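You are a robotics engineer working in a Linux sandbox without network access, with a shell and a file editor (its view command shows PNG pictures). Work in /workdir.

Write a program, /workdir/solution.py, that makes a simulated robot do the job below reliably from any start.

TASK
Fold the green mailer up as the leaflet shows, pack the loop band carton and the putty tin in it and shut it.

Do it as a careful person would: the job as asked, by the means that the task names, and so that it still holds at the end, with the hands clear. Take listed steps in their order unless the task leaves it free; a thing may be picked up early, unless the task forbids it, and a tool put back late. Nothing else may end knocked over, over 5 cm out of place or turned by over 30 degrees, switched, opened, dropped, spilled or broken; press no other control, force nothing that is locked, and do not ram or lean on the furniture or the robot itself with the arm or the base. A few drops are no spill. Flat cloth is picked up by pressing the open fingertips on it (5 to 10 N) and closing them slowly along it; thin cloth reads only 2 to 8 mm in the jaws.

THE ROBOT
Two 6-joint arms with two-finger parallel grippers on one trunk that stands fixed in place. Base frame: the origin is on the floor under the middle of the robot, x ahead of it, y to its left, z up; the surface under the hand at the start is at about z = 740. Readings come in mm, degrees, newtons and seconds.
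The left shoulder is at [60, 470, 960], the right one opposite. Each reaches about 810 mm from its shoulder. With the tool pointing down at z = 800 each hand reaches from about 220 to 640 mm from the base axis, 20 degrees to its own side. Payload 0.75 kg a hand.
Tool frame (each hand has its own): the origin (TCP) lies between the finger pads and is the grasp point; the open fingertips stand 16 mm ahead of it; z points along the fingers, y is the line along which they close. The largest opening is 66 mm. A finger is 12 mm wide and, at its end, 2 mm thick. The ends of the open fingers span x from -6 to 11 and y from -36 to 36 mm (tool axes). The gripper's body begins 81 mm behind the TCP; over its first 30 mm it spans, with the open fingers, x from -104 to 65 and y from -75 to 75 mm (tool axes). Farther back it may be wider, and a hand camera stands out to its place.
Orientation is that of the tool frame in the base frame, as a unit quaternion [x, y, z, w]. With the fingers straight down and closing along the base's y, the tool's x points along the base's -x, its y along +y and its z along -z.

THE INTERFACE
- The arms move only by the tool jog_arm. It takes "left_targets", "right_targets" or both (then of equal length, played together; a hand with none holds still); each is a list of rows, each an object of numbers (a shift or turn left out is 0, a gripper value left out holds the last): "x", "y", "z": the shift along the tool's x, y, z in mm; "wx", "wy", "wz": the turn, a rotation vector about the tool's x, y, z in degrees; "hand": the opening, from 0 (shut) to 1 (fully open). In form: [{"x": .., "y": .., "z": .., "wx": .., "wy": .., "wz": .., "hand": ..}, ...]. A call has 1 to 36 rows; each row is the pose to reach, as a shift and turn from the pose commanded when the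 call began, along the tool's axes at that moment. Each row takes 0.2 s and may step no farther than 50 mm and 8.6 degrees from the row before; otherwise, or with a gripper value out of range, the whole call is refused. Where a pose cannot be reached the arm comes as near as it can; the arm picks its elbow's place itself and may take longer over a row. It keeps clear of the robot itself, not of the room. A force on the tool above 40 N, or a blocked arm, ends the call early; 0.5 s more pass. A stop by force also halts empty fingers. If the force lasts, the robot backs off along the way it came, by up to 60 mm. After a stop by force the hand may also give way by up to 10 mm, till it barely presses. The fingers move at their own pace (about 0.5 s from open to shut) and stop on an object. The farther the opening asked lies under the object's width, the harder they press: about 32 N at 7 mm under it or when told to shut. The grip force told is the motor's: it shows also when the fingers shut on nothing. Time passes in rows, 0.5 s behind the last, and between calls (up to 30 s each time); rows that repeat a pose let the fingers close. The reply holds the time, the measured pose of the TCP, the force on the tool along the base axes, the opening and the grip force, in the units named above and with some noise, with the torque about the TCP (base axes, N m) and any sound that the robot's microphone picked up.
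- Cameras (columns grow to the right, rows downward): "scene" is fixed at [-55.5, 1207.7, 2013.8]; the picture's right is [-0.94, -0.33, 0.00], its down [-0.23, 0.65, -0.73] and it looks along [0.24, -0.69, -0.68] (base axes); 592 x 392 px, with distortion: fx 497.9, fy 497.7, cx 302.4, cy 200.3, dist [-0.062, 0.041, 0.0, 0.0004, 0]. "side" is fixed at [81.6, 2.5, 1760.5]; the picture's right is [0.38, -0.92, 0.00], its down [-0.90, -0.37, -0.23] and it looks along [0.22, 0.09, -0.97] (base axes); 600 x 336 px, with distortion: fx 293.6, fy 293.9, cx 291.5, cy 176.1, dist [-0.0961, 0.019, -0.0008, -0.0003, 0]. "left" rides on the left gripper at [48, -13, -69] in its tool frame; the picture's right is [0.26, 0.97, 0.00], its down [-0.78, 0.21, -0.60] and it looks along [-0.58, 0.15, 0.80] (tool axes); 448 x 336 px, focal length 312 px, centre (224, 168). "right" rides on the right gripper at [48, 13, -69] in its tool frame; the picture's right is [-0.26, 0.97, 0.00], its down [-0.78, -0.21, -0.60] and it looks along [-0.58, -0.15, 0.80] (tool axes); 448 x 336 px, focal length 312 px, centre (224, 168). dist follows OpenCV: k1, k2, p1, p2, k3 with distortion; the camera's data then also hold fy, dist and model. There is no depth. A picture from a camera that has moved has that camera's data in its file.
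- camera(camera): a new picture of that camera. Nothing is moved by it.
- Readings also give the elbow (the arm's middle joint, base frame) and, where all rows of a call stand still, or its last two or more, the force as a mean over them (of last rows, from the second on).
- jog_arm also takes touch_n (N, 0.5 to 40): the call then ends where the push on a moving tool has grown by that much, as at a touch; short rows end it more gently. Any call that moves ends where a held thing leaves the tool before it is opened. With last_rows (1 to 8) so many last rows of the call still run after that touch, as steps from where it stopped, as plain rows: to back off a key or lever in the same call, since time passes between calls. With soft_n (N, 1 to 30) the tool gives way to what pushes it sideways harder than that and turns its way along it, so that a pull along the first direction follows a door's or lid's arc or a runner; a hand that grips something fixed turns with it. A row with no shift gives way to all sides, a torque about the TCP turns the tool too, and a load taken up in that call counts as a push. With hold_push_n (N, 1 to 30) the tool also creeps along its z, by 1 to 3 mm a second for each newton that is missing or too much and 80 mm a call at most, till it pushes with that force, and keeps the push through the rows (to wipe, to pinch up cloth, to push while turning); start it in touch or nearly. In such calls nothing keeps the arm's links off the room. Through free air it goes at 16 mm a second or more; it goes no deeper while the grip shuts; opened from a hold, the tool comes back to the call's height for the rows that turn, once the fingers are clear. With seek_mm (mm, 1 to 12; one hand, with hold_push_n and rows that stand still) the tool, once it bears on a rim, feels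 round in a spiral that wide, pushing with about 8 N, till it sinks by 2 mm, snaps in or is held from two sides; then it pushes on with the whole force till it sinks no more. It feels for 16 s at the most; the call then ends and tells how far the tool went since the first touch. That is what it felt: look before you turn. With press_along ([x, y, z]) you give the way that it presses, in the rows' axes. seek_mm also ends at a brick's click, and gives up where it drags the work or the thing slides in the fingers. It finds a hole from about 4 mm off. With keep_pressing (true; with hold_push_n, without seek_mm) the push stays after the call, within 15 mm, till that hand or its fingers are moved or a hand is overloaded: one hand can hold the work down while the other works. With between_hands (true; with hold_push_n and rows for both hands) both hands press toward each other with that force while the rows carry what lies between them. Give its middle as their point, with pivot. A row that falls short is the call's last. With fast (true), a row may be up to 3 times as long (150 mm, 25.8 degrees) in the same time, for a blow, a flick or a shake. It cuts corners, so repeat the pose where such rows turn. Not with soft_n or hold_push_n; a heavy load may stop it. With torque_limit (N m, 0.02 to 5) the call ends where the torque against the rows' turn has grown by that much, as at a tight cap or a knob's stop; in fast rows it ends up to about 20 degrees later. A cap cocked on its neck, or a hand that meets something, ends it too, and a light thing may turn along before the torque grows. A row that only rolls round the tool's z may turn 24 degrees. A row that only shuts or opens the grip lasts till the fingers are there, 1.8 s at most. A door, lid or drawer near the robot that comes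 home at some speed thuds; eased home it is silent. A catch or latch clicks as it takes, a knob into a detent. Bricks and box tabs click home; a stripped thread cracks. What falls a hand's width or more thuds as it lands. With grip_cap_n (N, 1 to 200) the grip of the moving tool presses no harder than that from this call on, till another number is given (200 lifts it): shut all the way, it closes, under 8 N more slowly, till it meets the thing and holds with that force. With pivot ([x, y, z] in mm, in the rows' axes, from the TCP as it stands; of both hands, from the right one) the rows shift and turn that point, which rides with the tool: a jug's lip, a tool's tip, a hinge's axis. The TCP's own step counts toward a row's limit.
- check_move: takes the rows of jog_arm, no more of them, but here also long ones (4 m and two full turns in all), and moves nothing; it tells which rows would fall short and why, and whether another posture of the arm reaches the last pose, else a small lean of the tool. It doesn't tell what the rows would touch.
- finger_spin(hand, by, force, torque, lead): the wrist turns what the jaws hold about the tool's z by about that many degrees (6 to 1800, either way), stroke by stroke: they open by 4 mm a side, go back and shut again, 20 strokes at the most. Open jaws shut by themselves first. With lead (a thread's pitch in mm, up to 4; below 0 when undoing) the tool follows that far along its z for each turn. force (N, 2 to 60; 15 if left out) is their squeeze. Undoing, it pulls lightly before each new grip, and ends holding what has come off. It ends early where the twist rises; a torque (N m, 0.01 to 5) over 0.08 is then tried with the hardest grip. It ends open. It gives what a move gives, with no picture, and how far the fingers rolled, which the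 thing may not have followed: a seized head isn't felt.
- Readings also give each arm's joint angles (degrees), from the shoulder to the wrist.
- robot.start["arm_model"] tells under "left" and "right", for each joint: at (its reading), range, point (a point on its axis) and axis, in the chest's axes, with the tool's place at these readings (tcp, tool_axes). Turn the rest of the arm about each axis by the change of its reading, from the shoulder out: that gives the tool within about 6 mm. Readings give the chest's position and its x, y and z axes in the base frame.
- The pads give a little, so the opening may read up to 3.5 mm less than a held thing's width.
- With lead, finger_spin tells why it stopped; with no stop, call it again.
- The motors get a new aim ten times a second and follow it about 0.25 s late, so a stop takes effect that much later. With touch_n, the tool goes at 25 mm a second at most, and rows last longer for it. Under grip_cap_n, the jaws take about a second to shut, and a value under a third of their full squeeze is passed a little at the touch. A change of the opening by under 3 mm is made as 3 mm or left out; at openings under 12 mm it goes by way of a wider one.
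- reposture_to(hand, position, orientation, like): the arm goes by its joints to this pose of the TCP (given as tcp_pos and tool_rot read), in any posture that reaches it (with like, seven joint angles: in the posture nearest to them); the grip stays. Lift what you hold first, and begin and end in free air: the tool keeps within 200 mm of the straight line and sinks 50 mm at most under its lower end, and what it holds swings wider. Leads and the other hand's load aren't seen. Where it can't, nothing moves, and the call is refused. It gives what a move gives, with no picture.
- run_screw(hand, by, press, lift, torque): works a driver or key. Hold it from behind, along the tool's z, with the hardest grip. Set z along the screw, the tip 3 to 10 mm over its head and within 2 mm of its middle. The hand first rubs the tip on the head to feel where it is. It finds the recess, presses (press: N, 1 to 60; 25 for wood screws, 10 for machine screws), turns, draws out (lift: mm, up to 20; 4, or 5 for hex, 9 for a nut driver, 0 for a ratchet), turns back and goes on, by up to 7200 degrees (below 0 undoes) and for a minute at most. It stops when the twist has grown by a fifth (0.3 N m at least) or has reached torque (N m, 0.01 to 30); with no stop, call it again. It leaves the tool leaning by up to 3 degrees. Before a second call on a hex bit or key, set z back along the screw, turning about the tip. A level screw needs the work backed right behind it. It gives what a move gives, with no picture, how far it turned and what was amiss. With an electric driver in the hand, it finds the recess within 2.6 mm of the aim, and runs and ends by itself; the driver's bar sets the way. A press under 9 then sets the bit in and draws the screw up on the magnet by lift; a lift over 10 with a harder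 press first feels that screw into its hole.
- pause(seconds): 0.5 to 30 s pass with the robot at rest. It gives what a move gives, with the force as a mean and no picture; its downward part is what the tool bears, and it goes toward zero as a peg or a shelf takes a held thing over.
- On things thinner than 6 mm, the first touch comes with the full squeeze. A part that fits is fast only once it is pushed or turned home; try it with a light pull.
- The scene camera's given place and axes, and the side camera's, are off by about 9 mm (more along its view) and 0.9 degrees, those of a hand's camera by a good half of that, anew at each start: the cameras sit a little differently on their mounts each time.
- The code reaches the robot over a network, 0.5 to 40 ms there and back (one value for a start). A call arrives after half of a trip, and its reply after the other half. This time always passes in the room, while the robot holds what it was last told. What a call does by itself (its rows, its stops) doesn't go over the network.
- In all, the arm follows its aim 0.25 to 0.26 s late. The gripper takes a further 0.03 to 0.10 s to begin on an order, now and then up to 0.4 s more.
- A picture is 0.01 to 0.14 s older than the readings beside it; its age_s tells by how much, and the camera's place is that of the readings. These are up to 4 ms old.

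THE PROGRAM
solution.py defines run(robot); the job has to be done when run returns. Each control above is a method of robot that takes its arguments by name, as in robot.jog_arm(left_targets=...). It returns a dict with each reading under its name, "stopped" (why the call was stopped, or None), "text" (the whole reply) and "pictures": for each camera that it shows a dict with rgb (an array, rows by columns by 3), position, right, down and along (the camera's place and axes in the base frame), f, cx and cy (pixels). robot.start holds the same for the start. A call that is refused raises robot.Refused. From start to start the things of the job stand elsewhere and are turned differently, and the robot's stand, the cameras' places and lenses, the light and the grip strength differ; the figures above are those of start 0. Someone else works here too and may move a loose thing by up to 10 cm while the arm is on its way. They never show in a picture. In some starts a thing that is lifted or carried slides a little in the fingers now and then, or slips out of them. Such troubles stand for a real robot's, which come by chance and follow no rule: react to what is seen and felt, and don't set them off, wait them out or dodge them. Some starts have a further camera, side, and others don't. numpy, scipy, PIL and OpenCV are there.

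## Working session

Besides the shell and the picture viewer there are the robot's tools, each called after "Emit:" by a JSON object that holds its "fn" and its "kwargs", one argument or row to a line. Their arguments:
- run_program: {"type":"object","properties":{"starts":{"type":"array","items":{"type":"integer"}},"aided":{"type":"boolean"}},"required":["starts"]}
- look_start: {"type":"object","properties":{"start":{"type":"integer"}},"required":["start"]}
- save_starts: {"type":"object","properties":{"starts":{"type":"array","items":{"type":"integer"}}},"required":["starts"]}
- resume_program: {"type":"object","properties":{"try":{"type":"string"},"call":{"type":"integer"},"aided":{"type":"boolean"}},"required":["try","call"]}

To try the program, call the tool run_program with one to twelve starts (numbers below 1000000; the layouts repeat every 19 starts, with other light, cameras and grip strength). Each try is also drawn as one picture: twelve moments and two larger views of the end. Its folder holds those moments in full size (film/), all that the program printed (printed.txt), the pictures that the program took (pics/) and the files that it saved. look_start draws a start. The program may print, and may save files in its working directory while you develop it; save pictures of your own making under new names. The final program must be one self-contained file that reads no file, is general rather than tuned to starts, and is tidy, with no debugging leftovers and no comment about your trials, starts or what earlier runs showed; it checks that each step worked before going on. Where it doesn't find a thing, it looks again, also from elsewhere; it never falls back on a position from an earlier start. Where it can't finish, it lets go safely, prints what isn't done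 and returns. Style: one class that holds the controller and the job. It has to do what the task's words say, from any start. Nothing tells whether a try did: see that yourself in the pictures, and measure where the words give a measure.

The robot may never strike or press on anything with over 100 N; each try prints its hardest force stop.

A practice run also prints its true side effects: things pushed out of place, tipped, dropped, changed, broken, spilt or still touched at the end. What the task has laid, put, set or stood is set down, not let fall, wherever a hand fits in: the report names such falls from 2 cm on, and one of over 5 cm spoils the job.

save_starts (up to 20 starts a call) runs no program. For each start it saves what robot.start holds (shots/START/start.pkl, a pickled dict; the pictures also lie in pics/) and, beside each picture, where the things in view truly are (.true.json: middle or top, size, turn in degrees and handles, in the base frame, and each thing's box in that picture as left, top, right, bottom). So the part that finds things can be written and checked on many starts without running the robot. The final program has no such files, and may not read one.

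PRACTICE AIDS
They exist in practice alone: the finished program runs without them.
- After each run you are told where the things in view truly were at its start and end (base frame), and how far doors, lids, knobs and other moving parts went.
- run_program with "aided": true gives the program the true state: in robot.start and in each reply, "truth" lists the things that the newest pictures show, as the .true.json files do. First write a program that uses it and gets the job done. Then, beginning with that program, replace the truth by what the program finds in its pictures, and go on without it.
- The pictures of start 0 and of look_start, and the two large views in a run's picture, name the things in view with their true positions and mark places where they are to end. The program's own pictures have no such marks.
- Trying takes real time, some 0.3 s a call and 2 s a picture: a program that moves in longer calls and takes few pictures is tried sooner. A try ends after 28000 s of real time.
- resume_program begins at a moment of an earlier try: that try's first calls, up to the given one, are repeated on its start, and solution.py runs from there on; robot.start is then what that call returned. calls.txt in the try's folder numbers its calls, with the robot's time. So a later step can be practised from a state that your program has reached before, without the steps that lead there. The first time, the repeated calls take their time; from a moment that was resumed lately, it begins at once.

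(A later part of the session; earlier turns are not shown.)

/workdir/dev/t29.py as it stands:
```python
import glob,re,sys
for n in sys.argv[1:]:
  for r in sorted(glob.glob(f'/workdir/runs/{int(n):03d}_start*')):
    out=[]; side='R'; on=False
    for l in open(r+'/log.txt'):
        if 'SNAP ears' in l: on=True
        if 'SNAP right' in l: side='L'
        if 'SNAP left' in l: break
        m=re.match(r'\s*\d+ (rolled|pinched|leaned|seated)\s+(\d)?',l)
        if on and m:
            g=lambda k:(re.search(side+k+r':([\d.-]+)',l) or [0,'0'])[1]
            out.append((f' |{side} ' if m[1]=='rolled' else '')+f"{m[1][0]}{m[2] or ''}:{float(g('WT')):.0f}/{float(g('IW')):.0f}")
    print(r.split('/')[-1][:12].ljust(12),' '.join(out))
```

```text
truly, parts that move: green mailer left inner wall turns from 90 (shut) to 0 (open) degrees: 0 at the start, 0 to 107.6 on the way, 89 at the end; green mailer right back ear turns from 90 (shut) to 0 (open) degrees: 0 at the start, -62.1 to 148.8 on the way, 89.6 at the end; green mailer left wall top turns from 90 (shut) to 0 (open) degrees: 0 at the start, -0.1 to 93.6 on the way, 90.4 at the end; green mailer right outer wall turns from 90 (shut) to 0 (open) degrees: 0 at the start, -0.1 to 90.4 on the way, 89.6 at the end; green mailer right wall top turns from 90 (shut) to 0 (open) degrees: 0 at the start, 0 to 97.8 on the way, 91.9 at the end; green mailer right inner wall turns from 90 (shut) to 0 (open) degrees: 0 at the start, 0 to 110.1 on the way, 87.9 at the end; green mailer right lid wing turns from 90 (shut) to 0 (open) degrees: 0 at the start, -0.1 to 93.4 on the way, 88.6 at the end; green mailer back wall turns from 90 (shut) to 0 (open) degrees: -0 at the start, -0 to 157.2 on the way, 91.1 at the end

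start 306: the program ran to its end; ended at 1044 s after 502 calls; force stops 0; side effects: none; picture: runs/080_start306/film.png
truly, at the start (base frame, mm): green mailer middle [350.0, 25.0, 741.0], turned -124.0 degrees; loop band carton middle [395.0, 333.0, 749.0], turned 117.0 degrees; green mailer inside top [353.0, 23.0, 743.0], turned -124.0 degrees; putty tin middle [337.0, -236.0, 749.0], turned -42.0 degrees; green mailer left front ear middle [343.0, 178.0, 741.0], turned to -0.0 degrees (shut 90.0, open 0.0); green mailer front wall middle [273.0, 77.0, 741.0], turned to 0.0 degrees (shut 90.0, open 0.0); green mailer left outer wall middle [423.0, 132.0, 741.0], turned to 0.0 degrees (shut 90.0, open 0.0); green mailer left wall top middle [443.0, 161.0, 741.0], turned to 0.0 degrees (shut 90.0, open 0.0); green mailer right back ear middle [357.0, -128.0, 741.0], turned to 0.0 degrees (shut 90.0, open 0.0); green mailer left inner wall middle [462.0, 190.0, 741.0], turned to 0.0 degrees (shut 90.0, open 0.0); green mailer right outer wall middle [277.0, -83.0, 741.0], turned to 0.0 degrees (shut 90.0, open 0.0); green mailer right wall top middle [257.0, -112.0, 741.0], turned to 0.0 degrees (shut 90.0, open 0.0); green mailer right inner wall middle [238.0, -140.0, 741.0], turned to 0.0 degrees (shut 90.0, open 0.0); green mailer left back ear middle [495.0, 75.0, 741.0], turned to 0.0 degrees (shut 90.0, open 0.0); green mailer back wall middle [427.0, -28.0, 741.0], turned to -0.0 degrees (shut 90.0, open 0.0); green mailer right lid wing middle [441.0, -171.0, 741.0], turned to 0.0 degrees (shut 90.0, open 0.0)
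truly, at the end (base frame, mm): green mailer middle [404.0, -4.0, 741.0], turned -92.0 degrees; loop band carton middle [293.0, 365.0, 749.0], turned -179.0 degrees; green mailer inside top [408.0, -4.0, 743.0], turned -92.0 degrees; putty tin middle [590.0, -258.0, 749.0], turned -72.0 degrees; thumb nut middle [450.0, 425.0, 747.0], turned -180.0 degrees; thumb nut middle [450.0, 485.0, 747.0], turned -180.0 degrees; thumb nut middle [510.0, 425.0, 747.0], turned -180.0 degrees; thumb nut middle [510.0, 485.0, 747.0], turned -180.0 degrees; cover rail middle [480.0, 554.0, 744.0], turned 0.0 degrees; green mailer right lid wing middle [460.0, -116.0, 865.0], turned to 0.6 degrees (shut 90.0, open 0.0); green mailer left inner wall middle [410.0, 152.0, 784.0], turned to 1.3 degrees (shut 90.0, open 0.0); green mailer left lid wing middle [468.0, 105.0, 865.0], turned to -0.8 degrees (shut 90.0, open 0.0); green mailer left wall top middle [410.0, 157.0, 750.0], turned to 92.6 degrees (shut 90.0, open 0.0); cover rail middle [480.0, 610.0, 744.0], turned 0.0 degrees; green mailer right wall top middle [401.0, -99.0, 805.0], turned to 86.7 degrees (shut 90.0, open 0.0); green mailer right outer wall middle [401.0, -102.0, 773.0], turned to 89.6 degrees (shut 90.0, open 0.0)
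truly, parts that move: green mailer left front ear turns from 90 (shut) to 0 (open) degrees: -0 at the start, -65.4 to 141 on the way, 74.6 at the end; green mailer front wall turns from 90 (shut) to 0 (open) degrees: 0 at the start, 0 to 157 on the way, 89.8 at the end; green mailer left outer wall turns from 90 (shut) to 0 (open) degrees: 0 at the start, -4.8 to 62.9 on the way, 4.8 at the end; green mailer left wall top turns from 90 (shut) to 0 (open) degrees: 0 at the start, 0 to 155.1 on the way, 92.6 at the end; green mailer right back ear turns from 90 (shut) to 0 (open) degrees: 0 at the start, -60.2 to 145.7 on the way, 89.6 at the end; green mailer left inner wall turns from 90 (shut) to 0 (open) degrees: 0 at the start, -1.4 to 10 on the way, 1.3 at the end; green mailer right outer wall turns from 90 (shut) to 0 (open) degrees: 0 at the start, -0.1 to 90.4 on the way, 89.6 at the end; green mailer right wall top turns from 90 (shut) to 0 (open) degrees: 0 at the start, 0 to 94.4 on the way, 86.7 at the end

start 307: the program ran to its end; ended at 952 s after 430 calls; force stops 0; side effects: none; picture: runs/080_start307/film.png
truly, at the start (base frame, mm): green mailer middle [319.0, 31.0, 741.0], turned -70.0 degrees; loop band carton middle [475.0, 318.0, 749.0], turned -75.0 degrees; green mailer inside top [323.0, 32.0, 743.0], turned -70.0 degrees; putty tin middle [238.0, -265.0, 749.0], turned -142.0 degrees; green mailer left back ear middle [363.0, 177.0, 741.0], turned to 0.0 degrees (shut 90.0, open 0.0); green mailer left lid wing middle [455.0, 198.0, 741.0], turned to 0.0 degrees (shut 90.0, open 0.0); green mailer left outer wall middle [274.0, 153.0, 741.0], turned to 0.0 degrees (shut 90.0, open 0.0); green mailer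 left wall top middle [262.0, 186.0, 741.0], turned to 0.0 degrees (shut 90.0, open 0.0); green mailer back wall middle [406.0, 63.0, 741.0], turned to -0.0 degrees (shut 90.0, open 0.0); green mailer left inner wall middle [251.0, 218.0, 741.0], turned to 0.0 degrees (shut 90.0, open 0.0); green mailer lid middle [492.0, 94.0, 741.0], turned to -0.0 degrees (shut 90.0, open 0.0); green mailer right wall top middle [375.0, -124.0, 741.0], turned to 0.0 degrees (shut 90.0, open 0.0); green mailer right front ear middle [274.0, -115.0, 741.0], turned to -0.0 degrees (shut 90.0, open 0.0); green mailer right outer wall middle [363.0, -91.0, 741.0], turned to 0.0 degrees (shut 90.0, open 0.0); green mailer right inner wall middle [387.0, -156.0, 741.0], turned to 0.0 degrees (shut 90.0, open 0.0); green mailer left front ear middle [191.0, 115.0, 741.0], turned to -0.0 degrees (shut 90.0, open 0.0)
truly, at the end (base frame, mm): green mailer middle [400.0, -2.0, 741.0], turned -93.0 degrees; loop band carton middle [406.0, 37.0, 752.0], turned 179.0 degrees; green mailer inside top [404.0, -2.0, 743.0], turned -93.0 degrees; putty tin middle [385.0, -36.0, 752.0], turned 155.0 degrees; thumb nut middle [400.0, 475.0, 747.0], turned 180.0 degrees; thumb nut middle [460.0, 475.0, 747.0], turned 180.0 degrees; cover rail middle [430.0, 604.0, 744.0], turned 0.0 degrees; green mailer right wall top middle [396.0, -97.0, 804.0], turned to 91.9 degrees (shut 90.0, open 0.0); green mailer left wall top middle [404.0, 93.0, 805.0], turned to 89.9 degrees (shut 90.0, open 0.0); cover rail middle [430.0, 660.0, 744.0], turned 0.0 degrees; green mailer right outer wall middle [396.0, -101.0, 773.0], turned to 89.6 degrees (shut 90.0, open 0.0); green mailer right front ear middle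 [361.0, -96.0, 772.0], turned to 89.5 degrees (shut 90.0, open 0.0); green mailer left front ear middle [370.0, 94.0, 772.0], turned to 89.5 degrees (shut 90.0, open 0.0); green mailer left outer wall middle [404.0, 96.0, 773.0], turned to 89.6 degrees (shut 90.0, open 0.0); green mailer right inner wall middle [396.0, -94.0, 773.0], turned to 88.5 degrees (shut 90.0, open 0.0); green mailer right lid wing middle [397.0, -90.0, 779.0], turned to 88.0 degrees (shut 90.0, open 0.0)
truly, parts that move: green mailer left back ear turns from 90 (shut) to 0 (open) degrees: 0 at the start, -60.3 to 147.8 on the way, 89.5 at the end; green mailer left lid wing turns from 90 (shut) to 0 (open) degrees: 0 at the start, -28.2 to 93.9 on the way, 89 at the end; green mailer left outer wall turns from 90 (shut) to 0 (open) degrees: 0 at the start, 0 to 90.4 on the way, 89.6 at the end; green mailer left wall top turns from 90 (shut) to 0 (open) degrees: 0 at the start, 0 to 94.6 on the way, 89.9 at the end; green mailer back wall turns from 90 (shut) to 0 (open) degrees: -0 at the start, -0.1 to 156.7 on the way, 90.7 at the end; green mailer left inner wall turns from 90 (shut) to 0 (open) degrees: 0 at the start, 0 to 107.4 on the way, 89.5 at the end; green mailer lid turns from 90 (shut) to 0 (open) degrees: -0 at the start, -1.9 to 91.5 on the way, 91.5 at the end; green mailer right wall top turns from 90 (shut) to 0 (open) degrees: 0 at the start, 0 to 98.3 on the way, 91.9 at the end

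start 308: the program ran to its end; ended at 838 s after 382 calls; force stops 0; side effects: none; picture: runs/080_start308/film.png
truly, at the start (base frame, mm): green mailer middle [273.0, 41.0, 741.0], turned -88.0 degrees; loop band carton middle [268.0, 416.0, 749.0], turned 51.0 degrees; green mailer inside top [277.0, 41.0, 743.0], turned -88.0 degrees; putty tin middle [453.0, -277.0, 749.0], turned -178.0 degrees; green mailer right outer wall middle [278.0, -89.0, 741.0], turned to 0.0 degrees (shut 90.0, open 0.0); green mailer right wall top middle [279.0, -124.0, 741.0], turned to 0.0 degrees (shut 90.0, open 0.0); green mailer right front ear middle [186.0, -85.0, 741.0], turned to -0.0 degrees (shut 90.0, open 0.0); green mailer right back ear middle [369.0, -78.0, 741.0], turned to 0.0 degrees (shut 90.0, open 0.0); green mailer right inner wall middle [280.0, -158.0, 741.0], turned to 0.0 degrees (shut 90.0, open 0.0); green mailer front wall middle [180.0, 37.0, 741.0], turned to 0.0 degrees (shut 90.0, open 0.0); green mailer back wall middle [366.0, 44.0, 741.0], turned to -0.0 degrees (shut 90.0, open 0.0); green mailer left lid wing middle [454.0, 158.0, 741.0], turned to 0.0 degrees (shut 90.0, open 0.0); green mailer left back ear middle [360.0, 166.0, 741.0], turned to 0.0 degrees (shut 90.0, open 0.0); green mailer right lid wing middle [462.0, -63.0, 741.0], turned to 0.0 degrees (shut 90.0, open 0.0); green mailer lid middle [457.0, 48.0, 741.0], turned to -0.0 degrees (shut 90.0, open 0.0); green mailer left inner wall middle [266.0, 240.0, 741.0], turned to 0.0 degrees (shut 90.0, open 0.0)
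truly, at the end (base frame, mm): green mailer middle [401.0, -13.0, 741.0], turned -91.0 degrees; loop band carton middle [404.0, 27.0, 752.0], turned -180.0 degrees; green mailer inside top [405.0, -13.0, 743.0], turned -91.0 degrees; putty tin middle [390.0, -49.0, 752.0], turned -148.0 degrees; thumb nut middle [400.0, 475.0, 747.0], turned 180.0 degrees; thumb nut middle [460.0, 475.0, 747.0], turned 180.0 degrees; thumb nut middle [400.0, 535.0, 747.0], turned 180.0 degrees; thumb nut middle [460.0, 535.0, 747.0], turned 180.0 degrees; cover rail middle [430.0, 604.0, 744.0], turned 0.0 degrees; green mailer right wall top middle [400.0, -108.0, 804.0], turned to 91.5 degrees (shut 90.0, open 0.0); cover rail middle [430.0, 660.0, 744.0], turned 0.0 degrees; green mailer right front ear middle [365.0, -107.0, 772.0], turned to 89.5 degrees (shut 90.0, open 0.0); green mailer right outer wall middle [400.0, -111.0, 773.0], turned to 89.6 degrees (shut 90.0, open 0.0); green mailer left wall top middle [402.0, 83.0, 805.0], turned to 88.7 degrees (shut 90.0, open 0.0); green mailer right inner wall middle [400.0, -105.0, 773.0], turned to 88.8 degrees (shut 90.0, open 0.0); green mailer right lid wing middle [401.0, -100.0, 779.0], turned to 88.0 degrees (shut 90.0, open 0.0)
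truly, parts that move: green mailer right outer wall turns from 90 (shut) to 0 (open) degrees: 0 at the start, -0.1 to 90.4 on the way, 89.6 at the end; green mailer right wall top turns from 90 (shut) to 0 (open) degrees: 0 at the start, 0 to 93.8 on the way, 91.5 at the end; green mailer right front ear turns from 90 (shut) to 0 (open) degrees: -0 at the start, -64.2 to 140.8 on the way, 89.5 at the end; green mailer right back ear turns from 90 (shut) to 0 (open) degrees: 0 at the start, -61.3 to 149.1 on the way, 89.6 at the end; green mailer right inner wall turns from 90 (shut) to 0 (open) degrees: 0 at the start, 0 to 110.5 on the way, 88.8 at the end; green mailer front wall turns from 90 (shut) to 0 (open) degrees: 0 at the start, 0 to 156.6 on the way, 89.3 at the end; green mailer back wall turns from 90 (shut) to 0 (open) degrees: -0 at the start, -0 to 156.9 on the way, 90.8 at the end; green mailer left lid wing turns from 90 (shut) to 0 (open) degrees: 0 at the start, -28.5 to 93 on the way, 89 at the end

start 309: the program ran to its end; ended at 989 s after 452 calls; force stops 0; side effects: none; picture: runs/080_start309/film.png
truly, at the start (base frame, mm): green mailer middle [324.0, 42.0, 741.0], turned -124.0 degrees; loop band carton middle [378.0, 310.0, 749.0], turned 173.0 degrees; green mailer inside top [328.0, 40.0, 743.0], turned -124.0 degrees; putty tin middle [369.0, -231.0, 749.0], turned 46.0 degrees; green mailer left wall top middle [416.0, 179.0, 741.0], turned to 0.0 degrees (shut 90.0, open 0.0); green mailer left outer wall middle [396.0, 150.0, 741.0], turned to 0.0 degrees (shut 90.0, open 0.0); green mailer left front ear middle [316.0, 195.0, 741.0], turned to -0.0 degrees (shut 90.0, open 0.0); green mailer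 left inner wall middle [434.0, 208.0, 741.0], turned to 0.0 degrees (shut 90.0, open 0.0); green mailer left back ear middle [469.0, 93.0, 741.0], turned to 0.0 degrees (shut 90.0, open 0.0); green mailer right back ear middle [333.0, -111.0, 741.0], turned to 0.0 degrees (shut 90.0, open 0.0); green mailer front wall middle [247.0, 93.0, 741.0], turned to 0.0 degrees (shut 90.0, open 0.0); green mailer right lid wing middle [418.0, -153.0, 741.0], turned to 0.0 degrees (shut 90.0, open 0.0); green mailer right outer wall middle [253.0, -66.0, 741.0], turned to 0.0 degrees (shut 90.0, open 0.0); green mailer back wall middle [402.0, -10.0, 741.0], turned to -0.0 degrees (shut 90.0, open 0.0); green mailer right wall top middle [233.0, -96.0, 741.0], turned to 0.0 degrees (shut 90.0, open 0.0); green mailer lid middle [478.0, -60.0, 741.0], turned to -0.0 degrees (shut 90.0, open 0.0)
truly, at the end (base frame, mm): green mailer middle [407.0, -1.0, 741.0], turned -90.0 degrees; loop band carton middle [409.0, 37.0, 752.0], turned 0.0 degrees; green mailer inside top [411.0, -1.0, 743.0], turned -90.0 degrees; putty tin middle [396.0, -35.0, 752.0], turned 15.0 degrees; cover rail middle [480.0, 604.0, 744.0], turned 0.0 degrees; green mailer right wall top middle [406.0, -96.0, 805.0], turned to 89.7 degrees (shut 90.0, open 0.0); green mailer left wall top middle [408.0, 95.0, 805.0], turned to 89.8 degrees (shut 90.0, open 0.0); green mailer right outer wall middle [406.0, -99.0, 773.0], turned to 89.6 degrees (shut 90.0, open 0.0); green mailer right front ear middle [372.0, -96.0, 772.0], turned to 89.5 degrees (shut 90.0, open 0.0); green mailer left front ear middle [373.0, 95.0, 772.0], turned to 89.5 degrees (shut 90.0, open 0.0); green mailer left outer wall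 middle [408.0, 98.0, 773.0], turned to 89.6 degrees (shut 90.0, open 0.0); cover rail middle [480.0, 660.0, 744.0], turned 0.0 degrees; green mailer right inner wall middle [406.0, -92.0, 774.0], turned to 89.7 degrees (shut 90.0, open 0.0); green mailer right lid wing middle [407.0, -88.0, 779.0], turned to 88.9 degrees (shut 90.0, open 0.0); green mailer left inner wall middle [408.0, 91.0, 774.0], turned to 89.6 degrees (shut 90.0, open 0.0); green mailer left lid wing middle [408.0, 87.0, 779.0], turned to 89.0 degrees (shut 90.0, open 0.0)
truly, parts that move: green mailer left wall top turns from 90 (shut) to 0 (open) degrees: 0 at the start, 0 to 98 on the way, 89.8 at the end; green mailer left outer wall turns from 90 (shut) to 0 (open) degrees: 0 at the start, 0 to 90.4 on the way, 89.6 at the end; green mailer left front ear turns from 90 (shut) to 0 (open) degrees: -0 at the start, -64.1 to 141.2 on the way, 89.5 at the end; green mailer left inner wall turns from 90 (shut) to 0 (open) degrees: 0 at the start, 0 to 107.7 on the way, 89.6 at the end; green mailer left back ear turns from 90 (shut) to 0 (open) degrees: 0 at the start, -56.2 to 142.1 on the way, 89.6 at the end; green mailer right back ear turns from 90 (shut) to 0 (open) degrees: 0 at the start, -56.2 to 150.6 on the way, 89.6 at the end; green mailer front wall turns from 90 (shut) to 0 (open) degrees: 0 at the start, 0 to 156.6 on the way, 89.3 at the end; green mailer right lid wing turns from 90 (shut) to 0 (open) degrees: 0 at the start, -0.2 to 93.6 on the way, 88.9 at the end

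start 310: the program ran to its end; ended at 957 s after 449 calls; force stops 0; side effects: none; picture: runs/080_start310/film.png
truly, at the start (base frame, mm): green mailer middle [314.0, 20.0, 741.0], turned -114.0 degrees; loop band carton middle [304.0, 412.0, 749.0], turned 12.0 degrees; green mailer inside top [317.0, 18.0, 743.0], turned -114.0 degrees; putty tin middle [384.0, -285.0, 749.0], turned -138.0 degrees; green mailer left wall top middle [381.0, 170.0, 741.0], turned to 0.0 degrees (shut 90.0, open 0.0); green mailer left inner wall middle [395.0, 201.0, 741.0], turned to 0.0 degrees (shut 90.0, open 0.0); green mailer left outer wall middle [367.0, 138.0, 741.0], turned to 0.0 degrees (shut 90.0, open 0.0); green mailer left front ear middle [280.0, 169.0, 741.0], turned to -0.0 degrees (shut 90.0, open 0.0); green mailer left back ear middle [448.0, 93.0, 741.0], turned to 0.0 degrees (shut 90.0, open 0.0); green mailer front wall middle [229.0, 58.0, 741.0], turned to 0.0 degrees (shut 90.0, open 0.0); green mailer back wall middle [399.0, -19.0, 741.0], turned to -0.0 degrees (shut 90.0, open 0.0); green mailer left lid wing middle [528.0, 44.0, 741.0], turned to 0.0 degrees (shut 90.0, open 0.0); green mailer right outer wall middle [260.0, -99.0, 741.0], turned to 0.0 degrees (shut 90.0, open 0.0); green mailer right wall top middle [246.0, -131.0, 741.0], turned to 0.0 degrees (shut 90.0, open 0.0); green mailer right back ear middle [347.0, -130.0, 741.0], turned to 0.0 degrees (shut 90.0, open 0.0); green mailer right inner wall middle [232.0, -162.0, 741.0], turned to 0.0 degrees (shut 90.0, open 0.0)
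truly, at the end (base frame, mm): green mailer middle [413.0, -2.0, 741.0], turned -92.0 degrees; loop band carton middle [423.0, 34.0, 752.0], turned 179.0 degrees; green mailer inside top [417.0, -3.0, 743.0], turned -92.0 degrees; putty tin middle [402.0, -37.0, 752.0], turned -111.0 degrees; thumb nut middle [400.0, 475.0, 747.0], turned 180.0 degrees; thumb nut middle [460.0, 475.0, 747.0], turned 180.0 degrees; thumb nut middle [400.0, 535.0, 747.0], turned 180.0 degrees; thumb nut middle [460.0, 535.0, 747.0], turned 180.0 degrees; cover rail middle [430.0, 604.0, 744.0], turned 0.0 degrees; green mailer right wall top middle [410.0, -98.0, 805.0], turned to 89.4 degrees (shut 90.0, open 0.0); cover rail middle [430.0, 660.0, 744.0], turned 0.0 degrees; green mailer left wall top middle [416.0, 93.0, 804.0], turned to 90.4 degrees (shut 90.0, open 0.0); green mailer right outer wall middle [410.0, -101.0, 773.0], turned to 89.6 degrees (shut 90.0, open 0.0); green mailer right front ear middle [375.0, -96.0, 772.0], turned to 89.5 degrees (shut 90.0, open 0.0); green mailer right inner wall middle [410.0, -94.0, 774.0], turned to 90.7 degrees (shut 90.0, open 0.0); green mailer right lid wing middle [410.0, -90.0, 779.0], turned to 88.3 degrees (shut 90.0, open 0.0)
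truly, parts that move: green mailer left wall top turns from 90 (shut) to 0 (open) degrees: 0 at the start, 0 to 97.5 on the way, 90.4 at the end; green mailer left inner wall turns from 90 (shut) to 0 (open) degrees: 0 at the start, 0 to 109.6 on the way, 88.9 at the end; green mailer left outer wall turns from 90 (shut) to 0 (open) degrees: 0 at the start, -0.1 to 90.4 on the way, 89.6 at the end; green mailer left front ear turns from 90 (shut) to 0 (open) degrees: -0 at the start, -68.4 to 142.2 on the way, 89.5 at the end; green mailer left back ear turns from 90 (shut) to 0 (open) degrees: 0 at the start, -61.3 to 143.6 on the way, 89.6 at the end; green mailer front wall turns from 90 (shut) to 0 (open) degrees: 0 at the start, 0 to 158 on the way, 89.2 at the end; green mailer back wall turns from 90 (shut) to 0 (open) degrees: -0 at the start, -0 to 156.9 on the way, 91.2 at the end; green mailer left lid wing turns from 90 (shut) to 0 (open) degrees: 0 at the start, -28 to 93.4 on the way, 89 at the end

start 311: the program ran to its end; ended at 848 s after 394 calls; force stops 0; side effects: none; picture: runs/080_start311/film.png
truly, at the start (base frame, mm): green mailer middle [256.0, 30.0, 741.0], turned -66.0 degrees; loop band carton middle [317.0, 348.0, 749.0], turned 154.0 degrees; green mailer inside top [260.0, 32.0, 743.0], turned -66.0 degrees; putty tin middle [349.0, -255.0, 749.0], turned 149.0 degrees; green mailer left lid wing middle [380.0, 207.0, 741.0], turned to 0.0 degrees (shut 90.0, open 0.0); green mailer lid middle [424.0, 106.0, 741.0], turned to -0.0 degrees (shut 90.0, open 0.0); green mailer tuck flap middle [504.0, 142.0, 741.0], turned to -0.0 degrees (shut 90.0, open 0.0); green mailer left back ear middle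 [289.0, 179.0, 741.0], turned to 0.0 degrees (shut 90.0, open 0.0); green mailer right outer wall middle [310.0, -89.0, 741.0], turned to 0.0 degrees (shut 90.0, open 0.0); green mailer right wall top middle [324.0, -120.0, 741.0], turned to 0.0 degrees (shut 90.0, open 0.0); green mailer right front ear middle [223.0, -119.0, 741.0], turned to -0.0 degrees (shut 90.0, open 0.0); green mailer back wall middle [341.0, 68.0, 741.0], turned to -0.0 degrees (shut 90.0, open 0.0); green mailer right inner wall middle [338.0, -152.0, 741.0], turned to 0.0 degrees (shut 90.0, open 0.0); green mailer right back ear middle [390.0, -44.0, 741.0], turned to 0.0 degrees (shut 90.0, open 0.0); green mailer front wall middle [172.0, -8.0, 741.0], turned to 0.0 degrees (shut 90.0, open 0.0); thumb nut middle [400.0, 425.0, 747.0], turned -180.0 degrees
truly, at the end (base frame, mm): green mailer middle [396.0, -9.0, 741.0], turned -91.0 degrees; loop band carton middle [399.0, 29.0, 752.0], turned -1.0 degrees; green mailer inside top [400.0, -9.0, 743.0], turned -91.0 degrees; putty tin middle [386.0, -44.0, 752.0], turned 148.0 degrees; thumb nut middle [400.0, 425.0, 747.0], turned -180.0 degrees; thumb nut middle [400.0, 485.0, 747.0], turned -180.0 degrees; thumb nut middle [460.0, 425.0, 747.0], turned -180.0 degrees; thumb nut middle [460.0, 485.0, 747.0], turned -180.0 degrees; cover rail middle [430.0, 554.0, 744.0], turned 0.0 degrees; cover rail middle [430.0, 610.0, 744.0], turned 0.0 degrees; green mailer right wall top middle [394.0, -104.0, 804.0], turned to 91.7 degrees (shut 90.0, open 0.0); green mailer left wall top middle [398.0, 86.0, 805.0], turned to 89.5 degrees (shut 90.0, open 0.0); green mailer right outer wall middle [394.0, -107.0, 773.0], turned to 89.6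 degrees (shut 90.0, open 0.0); green mailer right front ear middle [359.0, -103.0, 772.0], turned to 89.5 degrees (shut 90.0, open 0.0); green mailer right inner wall middle [394.0, -100.0, 773.0], turned to 87.8 degrees (shut 90.0, open 0.0); green mailer right lid wing middle [394.0, -96.0, 779.0], turned to 88.9 degrees (shut 90.0, open 0.0)
truly, parts that move: green mailer left lid wing turns from 90 (shut) to 0 (open) degrees: 0 at the start, -27.6 to 93.4 on the way, 89 at the end; green mailer lid turns from 90 (shut) to 0 (open) degrees: -0 at the start, -2.2 to 91.2 on the way, 91.2 at the end; green mailer tuck flap turns from 90 (shut) to 0 (open) degrees: -0 at the start, -0.1 to 122.5 on the way, 88.4 at the end; green mailer left back ear turns from 90 (shut) to 0 (open) degrees: 0 at the start, -59.8 to 140 on the way, 89.6 at the end; green mailer right outer wall turns from 90 (shut) to 0 (open) degrees: 0 at the start, -0.1 to 90.4 on the way, 89.6 at the end; green mailer right wall top turns from 90 (shut) to 0 (open) degrees: 0 at the start, 0 to 95.2 on the way, 91.7 at the end; green mailer right front ear turns from 90 (shut) to 0 (open) degrees: -0 at the start, -61.1 to 141.1 on the way, 89.5 at the end; green mailer back wall turns from 90 (shut) to 0 (open) degrees: -0 at the start, -0 to 156.5 on the way, 91 at the end
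```

```bash
cd /workdir; python3 dev/t29.py 80; grep -H -E "TROUBLE|AGAIN|GAVE|stopped|force" runs/080_*/log.txt | sed -E 's/runs.080_start//; s/\/log.txt//; s/@.*//' | cut -c1-200; sed -n '/SNAP right/,$p' runs/080_start306/log.txt | grep -v detour | sed -E 's/ (BW|RBE|RFE|RIW|ROW|RWT):[0-9.-]+//g' | cut -c1-170 | head -50
```

```text
080_start300  |R r:98/63 p:69/111 l2:80/100 s2:90/89  |L r:93/70 p:69/111 l2:80/100 s2:90/89
080_start301  |R r:97/64 p:70/110 l2:80/100 s2:91/90  |L r:96/66 p:73/107 l2:80/100 s2:90/89
080_start302  |R r:98/63 p:69/111 l2:80/101 s2:90/89  |L r:92/71 p:73/107 l2:80/101 s2:90/89
080_start303  |R r:98/62 p:70/110 l2:80/101 s2:92/89  |L r:92/67 p:73/108 l2:80/101 s2:90/90
080_start304  |R r:97/65 p:69/111 l0:77/103 l2:80/101 s2:90/90  |L r:93/70 p:70/110 l0:77/103 l0:79/102 l2:80/101 s2:91/89
080_start305  |R r:98/63 p:70/110 l2:80/101 s2:92/89  |L r:94/69 p:73/108 l2:80/100 s2:91/89
080_start306  |R r:94/67 p:70/111 l0:79/101 l2:80/101 s2:88/92  |L r:0/0 p:0/0 l0:0/0 l0:0/0 l0:0/0 p:0/0 l0:0/0 l0:0/0 l0:0/0 p:0/0 l0:0/0 l0:0/0 l0:0/0  |L r:141/8 p:153/5 l0:153/5 l0:153/5 l0:152/7 p:155/5 l0:155/5 l0:151/9 l0:150/9 p:153/6 l0:153/6 l0:151/8 l0:150/8  |L r:93/0 p:93/0 l0:93/0 l0:93/0 l0:93/0 p:93/0 l0:93/0 l0:93/0 l0:93/0 p:93/0 l0:93/0 l0:93/0 l0:93/0
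080_start307  |R r:98/62 p:71/109 l2:80/100 s2:91/89  |L r:95/68 p:73/107 l2:80/100 s2:90/89
080_start308  |R r:94/69 p:70/110 l2:80/100 s2:91/89  |L r:90/74 p:72/108 l2:80/101 s2:88/91
080_start309  |R r:96/65 p:69/111 l0:79/102 l2:80/100 s2:90/90  |L r:98/63 p:72/108 l2:80/101 s2:89/90
080_start310  |R r:93/70 p:69/111 l0:78/103 l0:79/101 l2:80/101 s2:88/91  |L r:98/64 p:70/110 l2:80/101 s2:91/89
080_start311  |R r:95/67 p:69/111 l0:79/101 l2:80/101 s2:92/89  |L r:95/67 p:72/108 l2:80/100 s2:89/91
300:349 shut l -28,-30,114 e -0.0,-2.1,4.9 F -6,8,-1 g33 | r -6,-93,68 e -0.4,-0.5,-0.9 F -3,-1,-1 g0  stopped in row 4 (left hand): the held thing left the tool; the commanded pose is now the measure
301:204 right r -1,-99,17 e -0.4,8.3,6.7 F 3,4,-2 g26  stopped in row 4 (right hand): the held thing left the tool; the commanded pose is now the measured one 
301:264 TROUBLE the edge of the card could not be lifted 
301:274 AGAIN the left side is not rolled in
302:93 AGAIN the mailer is not within reach
302:260 right r -1,-99,17 e -1.6,9.2,6.6 F -1,1,-1 g25  stopped in row 4 (right hand): the held thing left the tool; the commanded pose is now the measured one 
302:320 TROUBLE the edge of the card could not be lifted 
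302:330 AGAIN the left side is not rolled in
303:99 AGAIN the mailer is not within reach
303:243 right r -1,-99,17 e -2.5,10.9,8.3 F 0,3,0 g24  stopped in row 5 (right hand): the held thing left the tool; the commanded pose is now the measured one 
304:70 aside r 44,-325,4 e 5.2,6.5,15.7 F -4,-2,1 g66  stopped in row 6 (right hand): the force on the tool passed its limit at 44 N (the readings are from after the 
304:70 TROUBLE a hand met something on its way 
304:239 right r -1,-99,17 e -2.7,10.4,7.4 F -4,-4,-1 g26  stopped in row 4 (right hand): the held thing left the tool; the commanded pose is now the measured one 
304:300 TROUBLE the edge of the card could not be lifted 
304:310 AGAIN the left side is not rolled in
304:431 shut l -27,-30,114 e 0.2,-1.6,4.4 F -3,6,0 g34 | r -7,-93,68 e 1.1,-0.3,-0.7 F -5,-3,-0 g0  stopped in row 4 (left hand): the held thing left the tool; the commanded pose is now the measured o
304:434 shut l -27,-30,114 e 0.4,-1.9,3.1 F -2,7,-3 g34 | r -7,-93,68 e -1.9,-3.6,-2.5 F -2,-1,-0 g0  stopped in row 1 (left hand): the held thing left the tool; the commanded pose is now the measured
304:438 shut l -33,-30,102 e 2.2,-1.4,5.9 F -1,3,0 g34 | r -7,-93,68 e -1.1,-3.1,-2.4 F -3,-2,-2 g0  stopped in row 3 (left hand): the held thing left the tool; the commanded pose is now the measured 
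305:209 right r -1,-99,17 e -1.3,8.0,6.5 F -2,-3,-0 g25  stopped in row 4 (right hand): the held thing left the tool; the commanded pose is now the measured one 
305:269 TROUBLE the edge of the card could not be lifted 
305:279 AGAIN the left side is not rolled in
306:98 AGAIN the mailer is not within reach
306:147 front r -8,-86,73 e -24.1,-11.2,1.8 F -0,-1,-1 g0 | l -96,-58,76 e 70.9,67.3,18.7 F -0,0,-2 g66  stopped in row 13 (left hand): the arm was blocked (hand on the other arm); the commanded pose 
306:147 TROUBLE a hand met something on its way 
306:157 AGAIN the front wall does not stand
306:260 right r -1,-99,17 e -1.4,8.6,6.5 F -1,-2,-1 g26  stopped in row 4 (right hand): the held thing left the tool; the commanded pose is now the measured one 
306:321 TROUBLE the edge of the card could not be lifted 
306:331 AGAIN the left side is not rolled in
306:384 AGAIN the left side is not rolled in
306:455 AGAIN the left side is not rolled in
306:495 AGAIN the left side is not rolled in
306:495 GAVE UP the left side is not rolled in
307:231 right r -1,-99,17 e -2.3,8.8,8.4 F -2,-3,-2 g26  stopped in row 4 (right hand): the held thing left the tool; the commanded pose is now the measured one 
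307:291 TROUBLE the edge of the card could not be lifted 
307:301 AGAIN the left side is not rolled in
309:91 AGAIN the mailer is not within reach
309:252 right r -1,-99,17 e -1.0,8.5,4.5 F -3,-3,0 g25  stopped in row 4 (right hand): the held thing left the tool; the commanded pose is now the measured one 
309:313 TROUBLE the edge of the card could not be lifted 
309:323 AGAIN the left side is not rolled in
310:71 AGAIN the mailer is not within reach
310:277 left l -1,99,17 e -4.8,-11.0,6.5 F -1,0,-1 g24  stopped in row 5 (left hand): the held thing left the tool; the commanded pose is now the measured one 
310:373 TROUBLE the putty tin could not be gripped 
310:384 AGAIN the putty tin is not packed
276 SNAP right
284 LOC 404,-2,-0 d 1.4,0.8,-0.1 sh 0.80 
290 chink 3.00 @403,0,742 y0 t0 FW:87.8 LBE:83.8 LFE:83.4
293 pry 17.51 -0.29,-11.07,16.38 @403,1,742 y0 t0 FW:88 LBE:83.8 LFE:83.4
299 chink 3.00 @403,1,742 y0 t0 FW:88 LBE:83.8 LFE:83.4
302 pry 20.22 1.00,-9.82,15.96 @403,2,742 y0 t0 FW:88 LBE:83.8 LFE:83.4
308 chink 3.00 @403,2,742 y0 t1 FW:88 LBE:83.7 LFE:83.4
311 pry 17.06 1.94,-10.92,16.20 @403,2,743 y0 t1 FW:88.1 LBE:83.7 LFE:83.4
317 chink 3.00 @403,2,742 y0 t1 FW:88.1 LBE:83.7 LFE:83.4
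320 pry 19.82 1.54,-10.05,15.76 @403,3,742 y0 t1 FW:88.1 LBE:83.7 LFE:83.4
321 TROUBLE the edge of the card could not be lifted @403,3,743 y0 t1 FW:88.1 LBE:83.7
331 LOC 403,2,-1 d 1.3,1.4,-0.4 sh 0.88 LOW=-2(0) LWT=2(0) LIW=2(0)
331 AGAIN the left side is not rolled in
338 LOC 401,-0,-1 d 0.1,1.3,-1.3 sh 0.67 
348 chink 6.00 @401,-1,742 y-1 t0 FW:88.1 LBE:83.7 LFE:83.3
351 pry 2.03 -2.55,-4.81,0.40 @401,-1,742 y-1 t1 FW:88.1 LBE:83.7 LFE:83.3
352 pried @400,0,742 y-1 t0 FW:88.1 LBE:83.7 LFE:83.3
357 rolled @400,0,742 y-1 t0 FW:88.4 LBE:83.7 LFE:83.3
359 pinched @400,0,742 y0 t1 FW:88.4 LBE:85 LFE:85.5
360 leaned 0 @400,0,741 y0 t0 FW:88 LBE:79.5 LFE:81.5 F 14.78
361 leaned 0 @401,-1,741 y-1 t0 FW:89.3 LBE:71.6 LFE:76.6 F 16.96
362 leaned 0 @406,-7,741 y-4 t0 FW:91.2 LBE:67.7 LFE:58.9 F 23.25
365 pinched @404,-4,742 y-2 t1 FW:90 LBE:74.8 LFE:81.8
366 leaned 0 @404,-5,741 y-3 t0 FW:90 LBE:74.8 LFE:78.1 F 13.47
367 leaned 0 @404,-6,741 y-3 t0 FW:90.9 LBE:74.8 LFE:74.2 F 17.80
368 leaned 0 @405,-6,741 y-3 t0 FW:91.2 LBE:74.8 LFE:68 F 19.51
371 pinched @404,-4,742 y-2 t0 FW:89.4 LBE:74.8 LFE:82.5
372 leaned 0 @405,-5,741 y-3 t0 FW:89.9 LBE:74.8 LFE:78.1 F 17.19
373 leaned 0 @405,-5,741 y-3 t0 FW:90.4 LBE:74.8 LFE:74.2 F 14.21
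374 leaned 0 @405,-6,741 y-4 t0 FW:91.2 LBE:74.8 LFE:68.4 F 18.53
379 LOC 406,-6,-3 d 2.1,1.1,0.6 sh 0.73 LFE=81(76) LBE=89(75) LOW=-1(0) LWT=1(1) LIW=1(1)
384 LOC 405,-5,-2 d 0.8,1.5,-0.3 sh 0.85 LOW=-1(0) LWT=2(1) LIW=2(1)
384 AGAIN the left side is not rolled in
391 LOC 405,-7,-3 d 1.8,0.5,-0.3 sh 0.66 
398 chink 4.00 @403,-7,744 y-3 t2 FW:89.2 LBE:74.8 LFE:75.5
402 pry 4.16 -1.61,-5.53,1.55 @403,-8,742 y-3 t0 FW:86.7 LBE:77.3 LFE:77.6 LOW:5.7 LWT:10.8
408 chink 3.00 @401,-9,742 y-2 t0 FW:87 LBE:77.3 LFE:77.6 LOW:6.2 LWT:12.2
412 pry 3.27 -2.74,-5.08,1.34 @402,-9,742 y-3 t0 FW:87.5 LBE:77.6 LFE:77.6 LOW:6.2 LWT:12.1
419 chink 4.00 @402,-8,742 y-2 t0 FW:87.5 LBE:77.6 LFE:77.6 LOW:5.6 LWT:12.1
422 pry 3.88 -2.18,-3.85,1.81 @402,-8,742 y-2 t1 FW:87.7 LBE:77.9 LFE:77.7 LOW:6.1 LWT:11.9
423 pried @401,-8,742 y-2 t0 FW:87.7 LBE:77.9 LFE:77.7 LOW:6.1 LWT:11.9
428 rolled @406,-12,741 y-4 t0 FW:88.4 LBE:89.6 LFE:89.6 LIW:8.4 LOW:5.5 LWT:141.3
430 pinched @406,-12,743 y-4 t1 FW:88.2 LBE:89.7 LFE:89.7 LIW:4.8 LOW:-2.7 LWT:153.3
431 leaned 0 @406,-12,742 y-4 t1 FW:88.1 LBE:90.1 LFE:90.1 LIW:4.7 LOW:-2.2 LWT:153.4 F 22.11
432 leaned 0 @406,-12,742 y-4 t1 FW:88 LBE:90 LFE:90.1 LIW:4.7 LOW:-2.2 LWT:153.4 F 19.72
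433 leaned 0 @406,-12,742 y-4 t1 FW:88.3 LBE:89.7 LFE:90.5 LIW:6.6 LOW:-2.4 LWT:151.5 F 18.52
436 pinched @406,-11,743 y-3 t1 FW:88.2 LBE:89.7 LFE:89.8 LIW:4.9 LOW:-4.8 LWT:155.1
437 leaned 0 @406,-11,743 y-3 t1 FW:87.9 LBE:90.3 LFE:90.7 LIW:4.9 LOW:-3.9 LWT:155 F 17.88
438 leaned 0 @406,-11,743 y-3 t1 FW:87.9 LBE:90.1 LFE:92.6 LIW:9 LOW:-3.6 LWT:151 F 19.83
439 leaned 0 @405,-10,743 y-3 t1 FW:88.5 LBE:90 LFE:94 LIW:9 LOW:-3.2 LWT:150.4 F 22.11
```

```bash
cd /workdir; sed -n '/SNAP cal/,/SNAP aside/p' runs/080_start304/log.txt | sed -E 's/ [A-Z]{1,3}:[0-9.-]+//g' | cut -c1-260; echo; sed -n '/SNAP back/,/SNAP front/p' runs/080_start306/log.txt | sed -E 's/ [A-Z]{1,3}:[0-9.-]+//g' | cut -c1-230 | head -8; echo; sed -n '/SNAP left/,/SNAP packed/p' runs/080_start310/log.txt | sed -E 's/ [A-Z]{1,3}:[0-9.-]+//g' | cut -c1-200; python3 - <<'EOF'
import glob,re
rows=[]
for r in sorted(glob.glob('/workdir/runs/06[6-9]_*')+glob.glob('/workdir/runs/07[2]_*')+glob.glob('/workdir/runs/080_*')):
    st=None
    for l in open(r+'/log.txt'):
        if 'SNAP' in l: st=l.split()[-1]
        m=re.match(r'\d+ pry ([\d.-]+) ([\d.-]+),([\d.-]+),([\d.-]+)',l)
        if m and st in('ears','right'):
            s='R' if st=='ears' else 'L'; ow=re.search(s+r'OW:([\d.-]+)',l); ow=float(ow[1]) if ow else 0
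            rows.append((ow>25,s,float(m[1]),float(m[3])*(1 if s=='R' else -1),float(m[4]),r[-12:]))
import numpy as np
for s in 'RL':
    g=np.array([x[2:5] for x in rows if x[0] and x[1]==s]); print(s,len(g),'ok: touch',np.percentile(g[:,0],[0,5,50,95,100]),'over',np.percentile(g[:,1],[0,5,50,95,100]))
print([x[1:] for x in rows if not x[0] and x[4]<8])
EOF
```

```text
39 SNAP cal
41 look loop band carton 419.93,369.31,740.00,-26.46 0.64 T 416,370,749 y153 t0
43 clutter {(290, np.float64(362.0)): np.float64(0.0)}
45 look loop band carton 420.95,368.23,740.00,-26.46 0.74 T 416,370,749 y153 t0
47 peek 420.86,368.40,740.00,-26.46 0.93 grip 420.95,368.23,740.00,153.54 16 290.00,362.00,740.00,180.00 T 416,370,749 y153 t0
50 gripped 48.70 12.70
53 slid 0.38,0.00,0.16,-1.50 0.48
54 carried True 0.26,-0.21,0.30 T 285,364,750 y180 t0
59 look loop band carton 288.64,362.77,740.00,0.92 0.79 T 285,364,749 y-180 t0
61 look putty tin 303.65,-257.19,740.00,0.00 0.76 T 296,-256,749 y154 t0
63 clutter {(588, np.float64(-258.0)): np.float64(0.0)}
65 look putty tin 304.32,-258.30,740.00,0.00 0.68 T 296,-256,749 y154 t0
67 peek 303.00,-257.83,740.00,0.00 0.67 grip 304.32,-258.30,740.00,60.00 10 588.00,-258.00,740.00,60.00 T 296,-256,749 y154 t0
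70 aside r 44,-325,4 e 5.2,6.5,15.7 F -4,-2,1 g66  stopped in row 6 (right hand): the force on the tool passed its limit at 44 N (the readings are from after the @348,68,741 y-17 t0
70 TROUBLE a hand met something on its way @348,68,741 y-17 t0
77 look putty tin 350.55,-291.82,740.00,0.00 0.82 T 343,-290,749 y155 t0
79 clutter {(588, np.float64(-258.0)): np.float64(0.0)}
81 look putty tin 349.81,-291.88,740.00,0.00 0.63 T 343,-290,749 y155 t0
83 peek 349.28,-290.94,740.00,0.00 0.64 grip 349.81,-291.88,740.00,60.00 10 588.00,-258.00,740.00,60.00 T 343,-290,749 y155 t0
86 gripped 54.30 12.20
89 carried True 0.31,-2.84,-0.79 T 582,-261,750 y155 t0
94 look putty tin 588.88,-261.18,740.00,0.00 0.84 T 582,-261,749 y155 t0
94 SNAP aside

144 SNAP back
147 front r -8,-86,73 e -24.1,-11.2,1.8 F -0,-1,-1 g0 | l -96,-58,76 e 70.9,67.3,18.7 F -0,0,-2 g66  stopped in row 13 (left hand): the arm was blocked (hand on the other arm); the commanded pose is now the meas @408,5,741 y-3 t0
147 TROUBLE a hand met something on its way @408,5,741 y-3 t0
157 LOC 408,4,-3 d 0.3,1.1,-0.1 sh 0.79 FW=-2(0) LFE=3(1) RFE=2(1)
157 AGAIN the front wall does not stand
166 chink 4.00 @409,6,741 y-3 t0
169 pry 4.75 13.35,5.07,0.34 @411,7,741 y-4 t0
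175 chink 3.00 @412,7,741 y-4 t0

292 SNAP left
295 look loop band carton 307.26,407.86,740.00,11.25 0.83 T 304,412,749 y12 t0
297 peek 306.76,407.42,740.00,11.25 0.93 grip 307.26,407.86,740.00,191.25 10 409.10,32.45,743.00,-0.99 T 304,412,749 y12 t0
300 gripped 48.10 29.80
304 detour left 0.00,60.00,0.00 20 16.94
306 slid -14.44,0.00,-9.06,-15.16 0.68
307 carried True 13.20,0.23,0.75 T 421,37,754 y-180 t0
313 LOC 412,-2,-3 d 1.1,-0.2,-0.1 sh 0.83 
316 look loop band carton 423.95,33.79,743.00,0.00 0.54 T 420,38,752 y-180 t0
318 look loop band carton 421.65,34.47,743.00,0.00 0.73 T 420,38,752 y-180 t0
318 packed -43.32,9.60,3.00 58.90,64.21,22.00
321 look putty tin 589.51,-259.79,740.00,0.00 0.95 T 590,-255,749 y-138 t0
323 peek 589.24,-258.95,740.00,0.00 0.92 grip 589.51,-259.79,740.00,330.00 10 400.48,-37.53,743.00,-2.67 T 590,-255,749 y-138 t0
330 look putty tin 589.35,-259.67,740.00,0.00 0.96 T 590,-255,749 y-138 t0
332 peek 589.65,-259.18,740.00,0.00 0.93 grip 589.35,-259.67,740.00,330.00 10 400.48,-37.53,743.00,-2.67 T 590,-255,749 y-138 t0
339 look putty tin 590.24,-260.34,740.00,0.00 0.97 T 590,-255,749 y-138 t0
341 peek 589.70,-259.01,740.00,0.00 0.92 grip 590.24,-260.34,740.00,330.00 10 400.48,-37.53,743.00,-2.67 T 590,-255,749 y-138 t0
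348 look putty tin 590.11,-260.21,740.00,0.00 0.97 T 590,-256,749 y-138 t0
350 peek 589.42,-259.42,740.00,0.00 0.93 grip 590.11,-260.21,740.00,330.00 10 400.48,-37.53,743.00,-2.67 T 590,-256,749 y-138 t0
357 look putty tin 589.87,-259.75,740.00,0.00 0.95 T 590,-256,749 y-138 t0
359 peek 589.40,-259.68,740.00,0.00 0.92 grip 589.87,-259.75,740.00,330.00 10 400.48,-37.53,743.00,-2.67 T 590,-256,749 y-138 t0
366 look putty tin 590.47,-260.76,740.00,0.00 0.98 T 590,-256,749 y-138 t0
368 peek 589.87,-259.63,740.00,0.00 0.93 grip 590.47,-260.76,740.00,330.00 10 400.48,-37.53,743.00,-2.67 T 590,-256,749 y-138 t0
373 TROUBLE the putty tin could not be gripped @410,2,741 y-2 t0
381 LOC 413,-2,-3 d 1.8,0.1,-0.1 sh 0.82 
384 look putty tin 591.02,-260.49,740.00,0.00 0.97 T 590,-256,749 y-138 t0
384 packed 162.07,-278.21,0.00 218.01,-222.27,19.00
384 AGAIN the putty tin is not packed
386 look putty tin 590.95,-260.33,740.00,0.00 0.97 T 590,-256,749 y-138 t0
388 peek 590.18,-259.80,740.00,0.00 0.90 grip 590.95,-260.33,740.00,330.00 10 401.13,-37.19,743.00,-2.66 T 590,-256,749 y-138 t0
391 gripped 54.10 24.10
395 detour right 0.00,0.00,80.00 20 15.05
397 carried True -0.14,0.35,-0.34 T 399,-34,753 y-110 t0
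403 LOC 411,-5,-2 d 1.1,-0.0,-0.3 sh 0.76 
406 look putty tin 400.55,-39.05,743.00,0.00 0.64 T 399,-36,752 y-110 t0
406 packed -37.36,-62.53,3.00 18.60,-6.56,22.00
406 SNAP packed
R 47 ok: touch [2.13  2.979 5.73  6.715 6.91 ] over [-9.45  -8.089  1.6    3.044  3.21 ]
L 42 ok: touch [2.56   3.3805 6.44   7.978  8.24  ] over [-0.03    0.3635  1.62    2.836   3.32  ]
[('R', 7.94, -9.49, 2.18, '/066_start13'), ('R', 7.51, 5.7, 1.36, 's/066_start8'), ('R', 8.62, 5.05, 1.7, 's/066_start8'), ('R', 9.25, 4.37, 0.45, 's/066_start8'), ('R', 4.67, 4.3, 0.5, 's/066_start8'), ('L', 2.03, 4.81, 0.4, '080_start306'), ('L', 4.16, 5.53, 1.55, '080_start306'), ('L', 3.27, 5.08, 1.34, '080_start306'), ('L', 3.88, 3.85, 1.81, '080_start306')]
```

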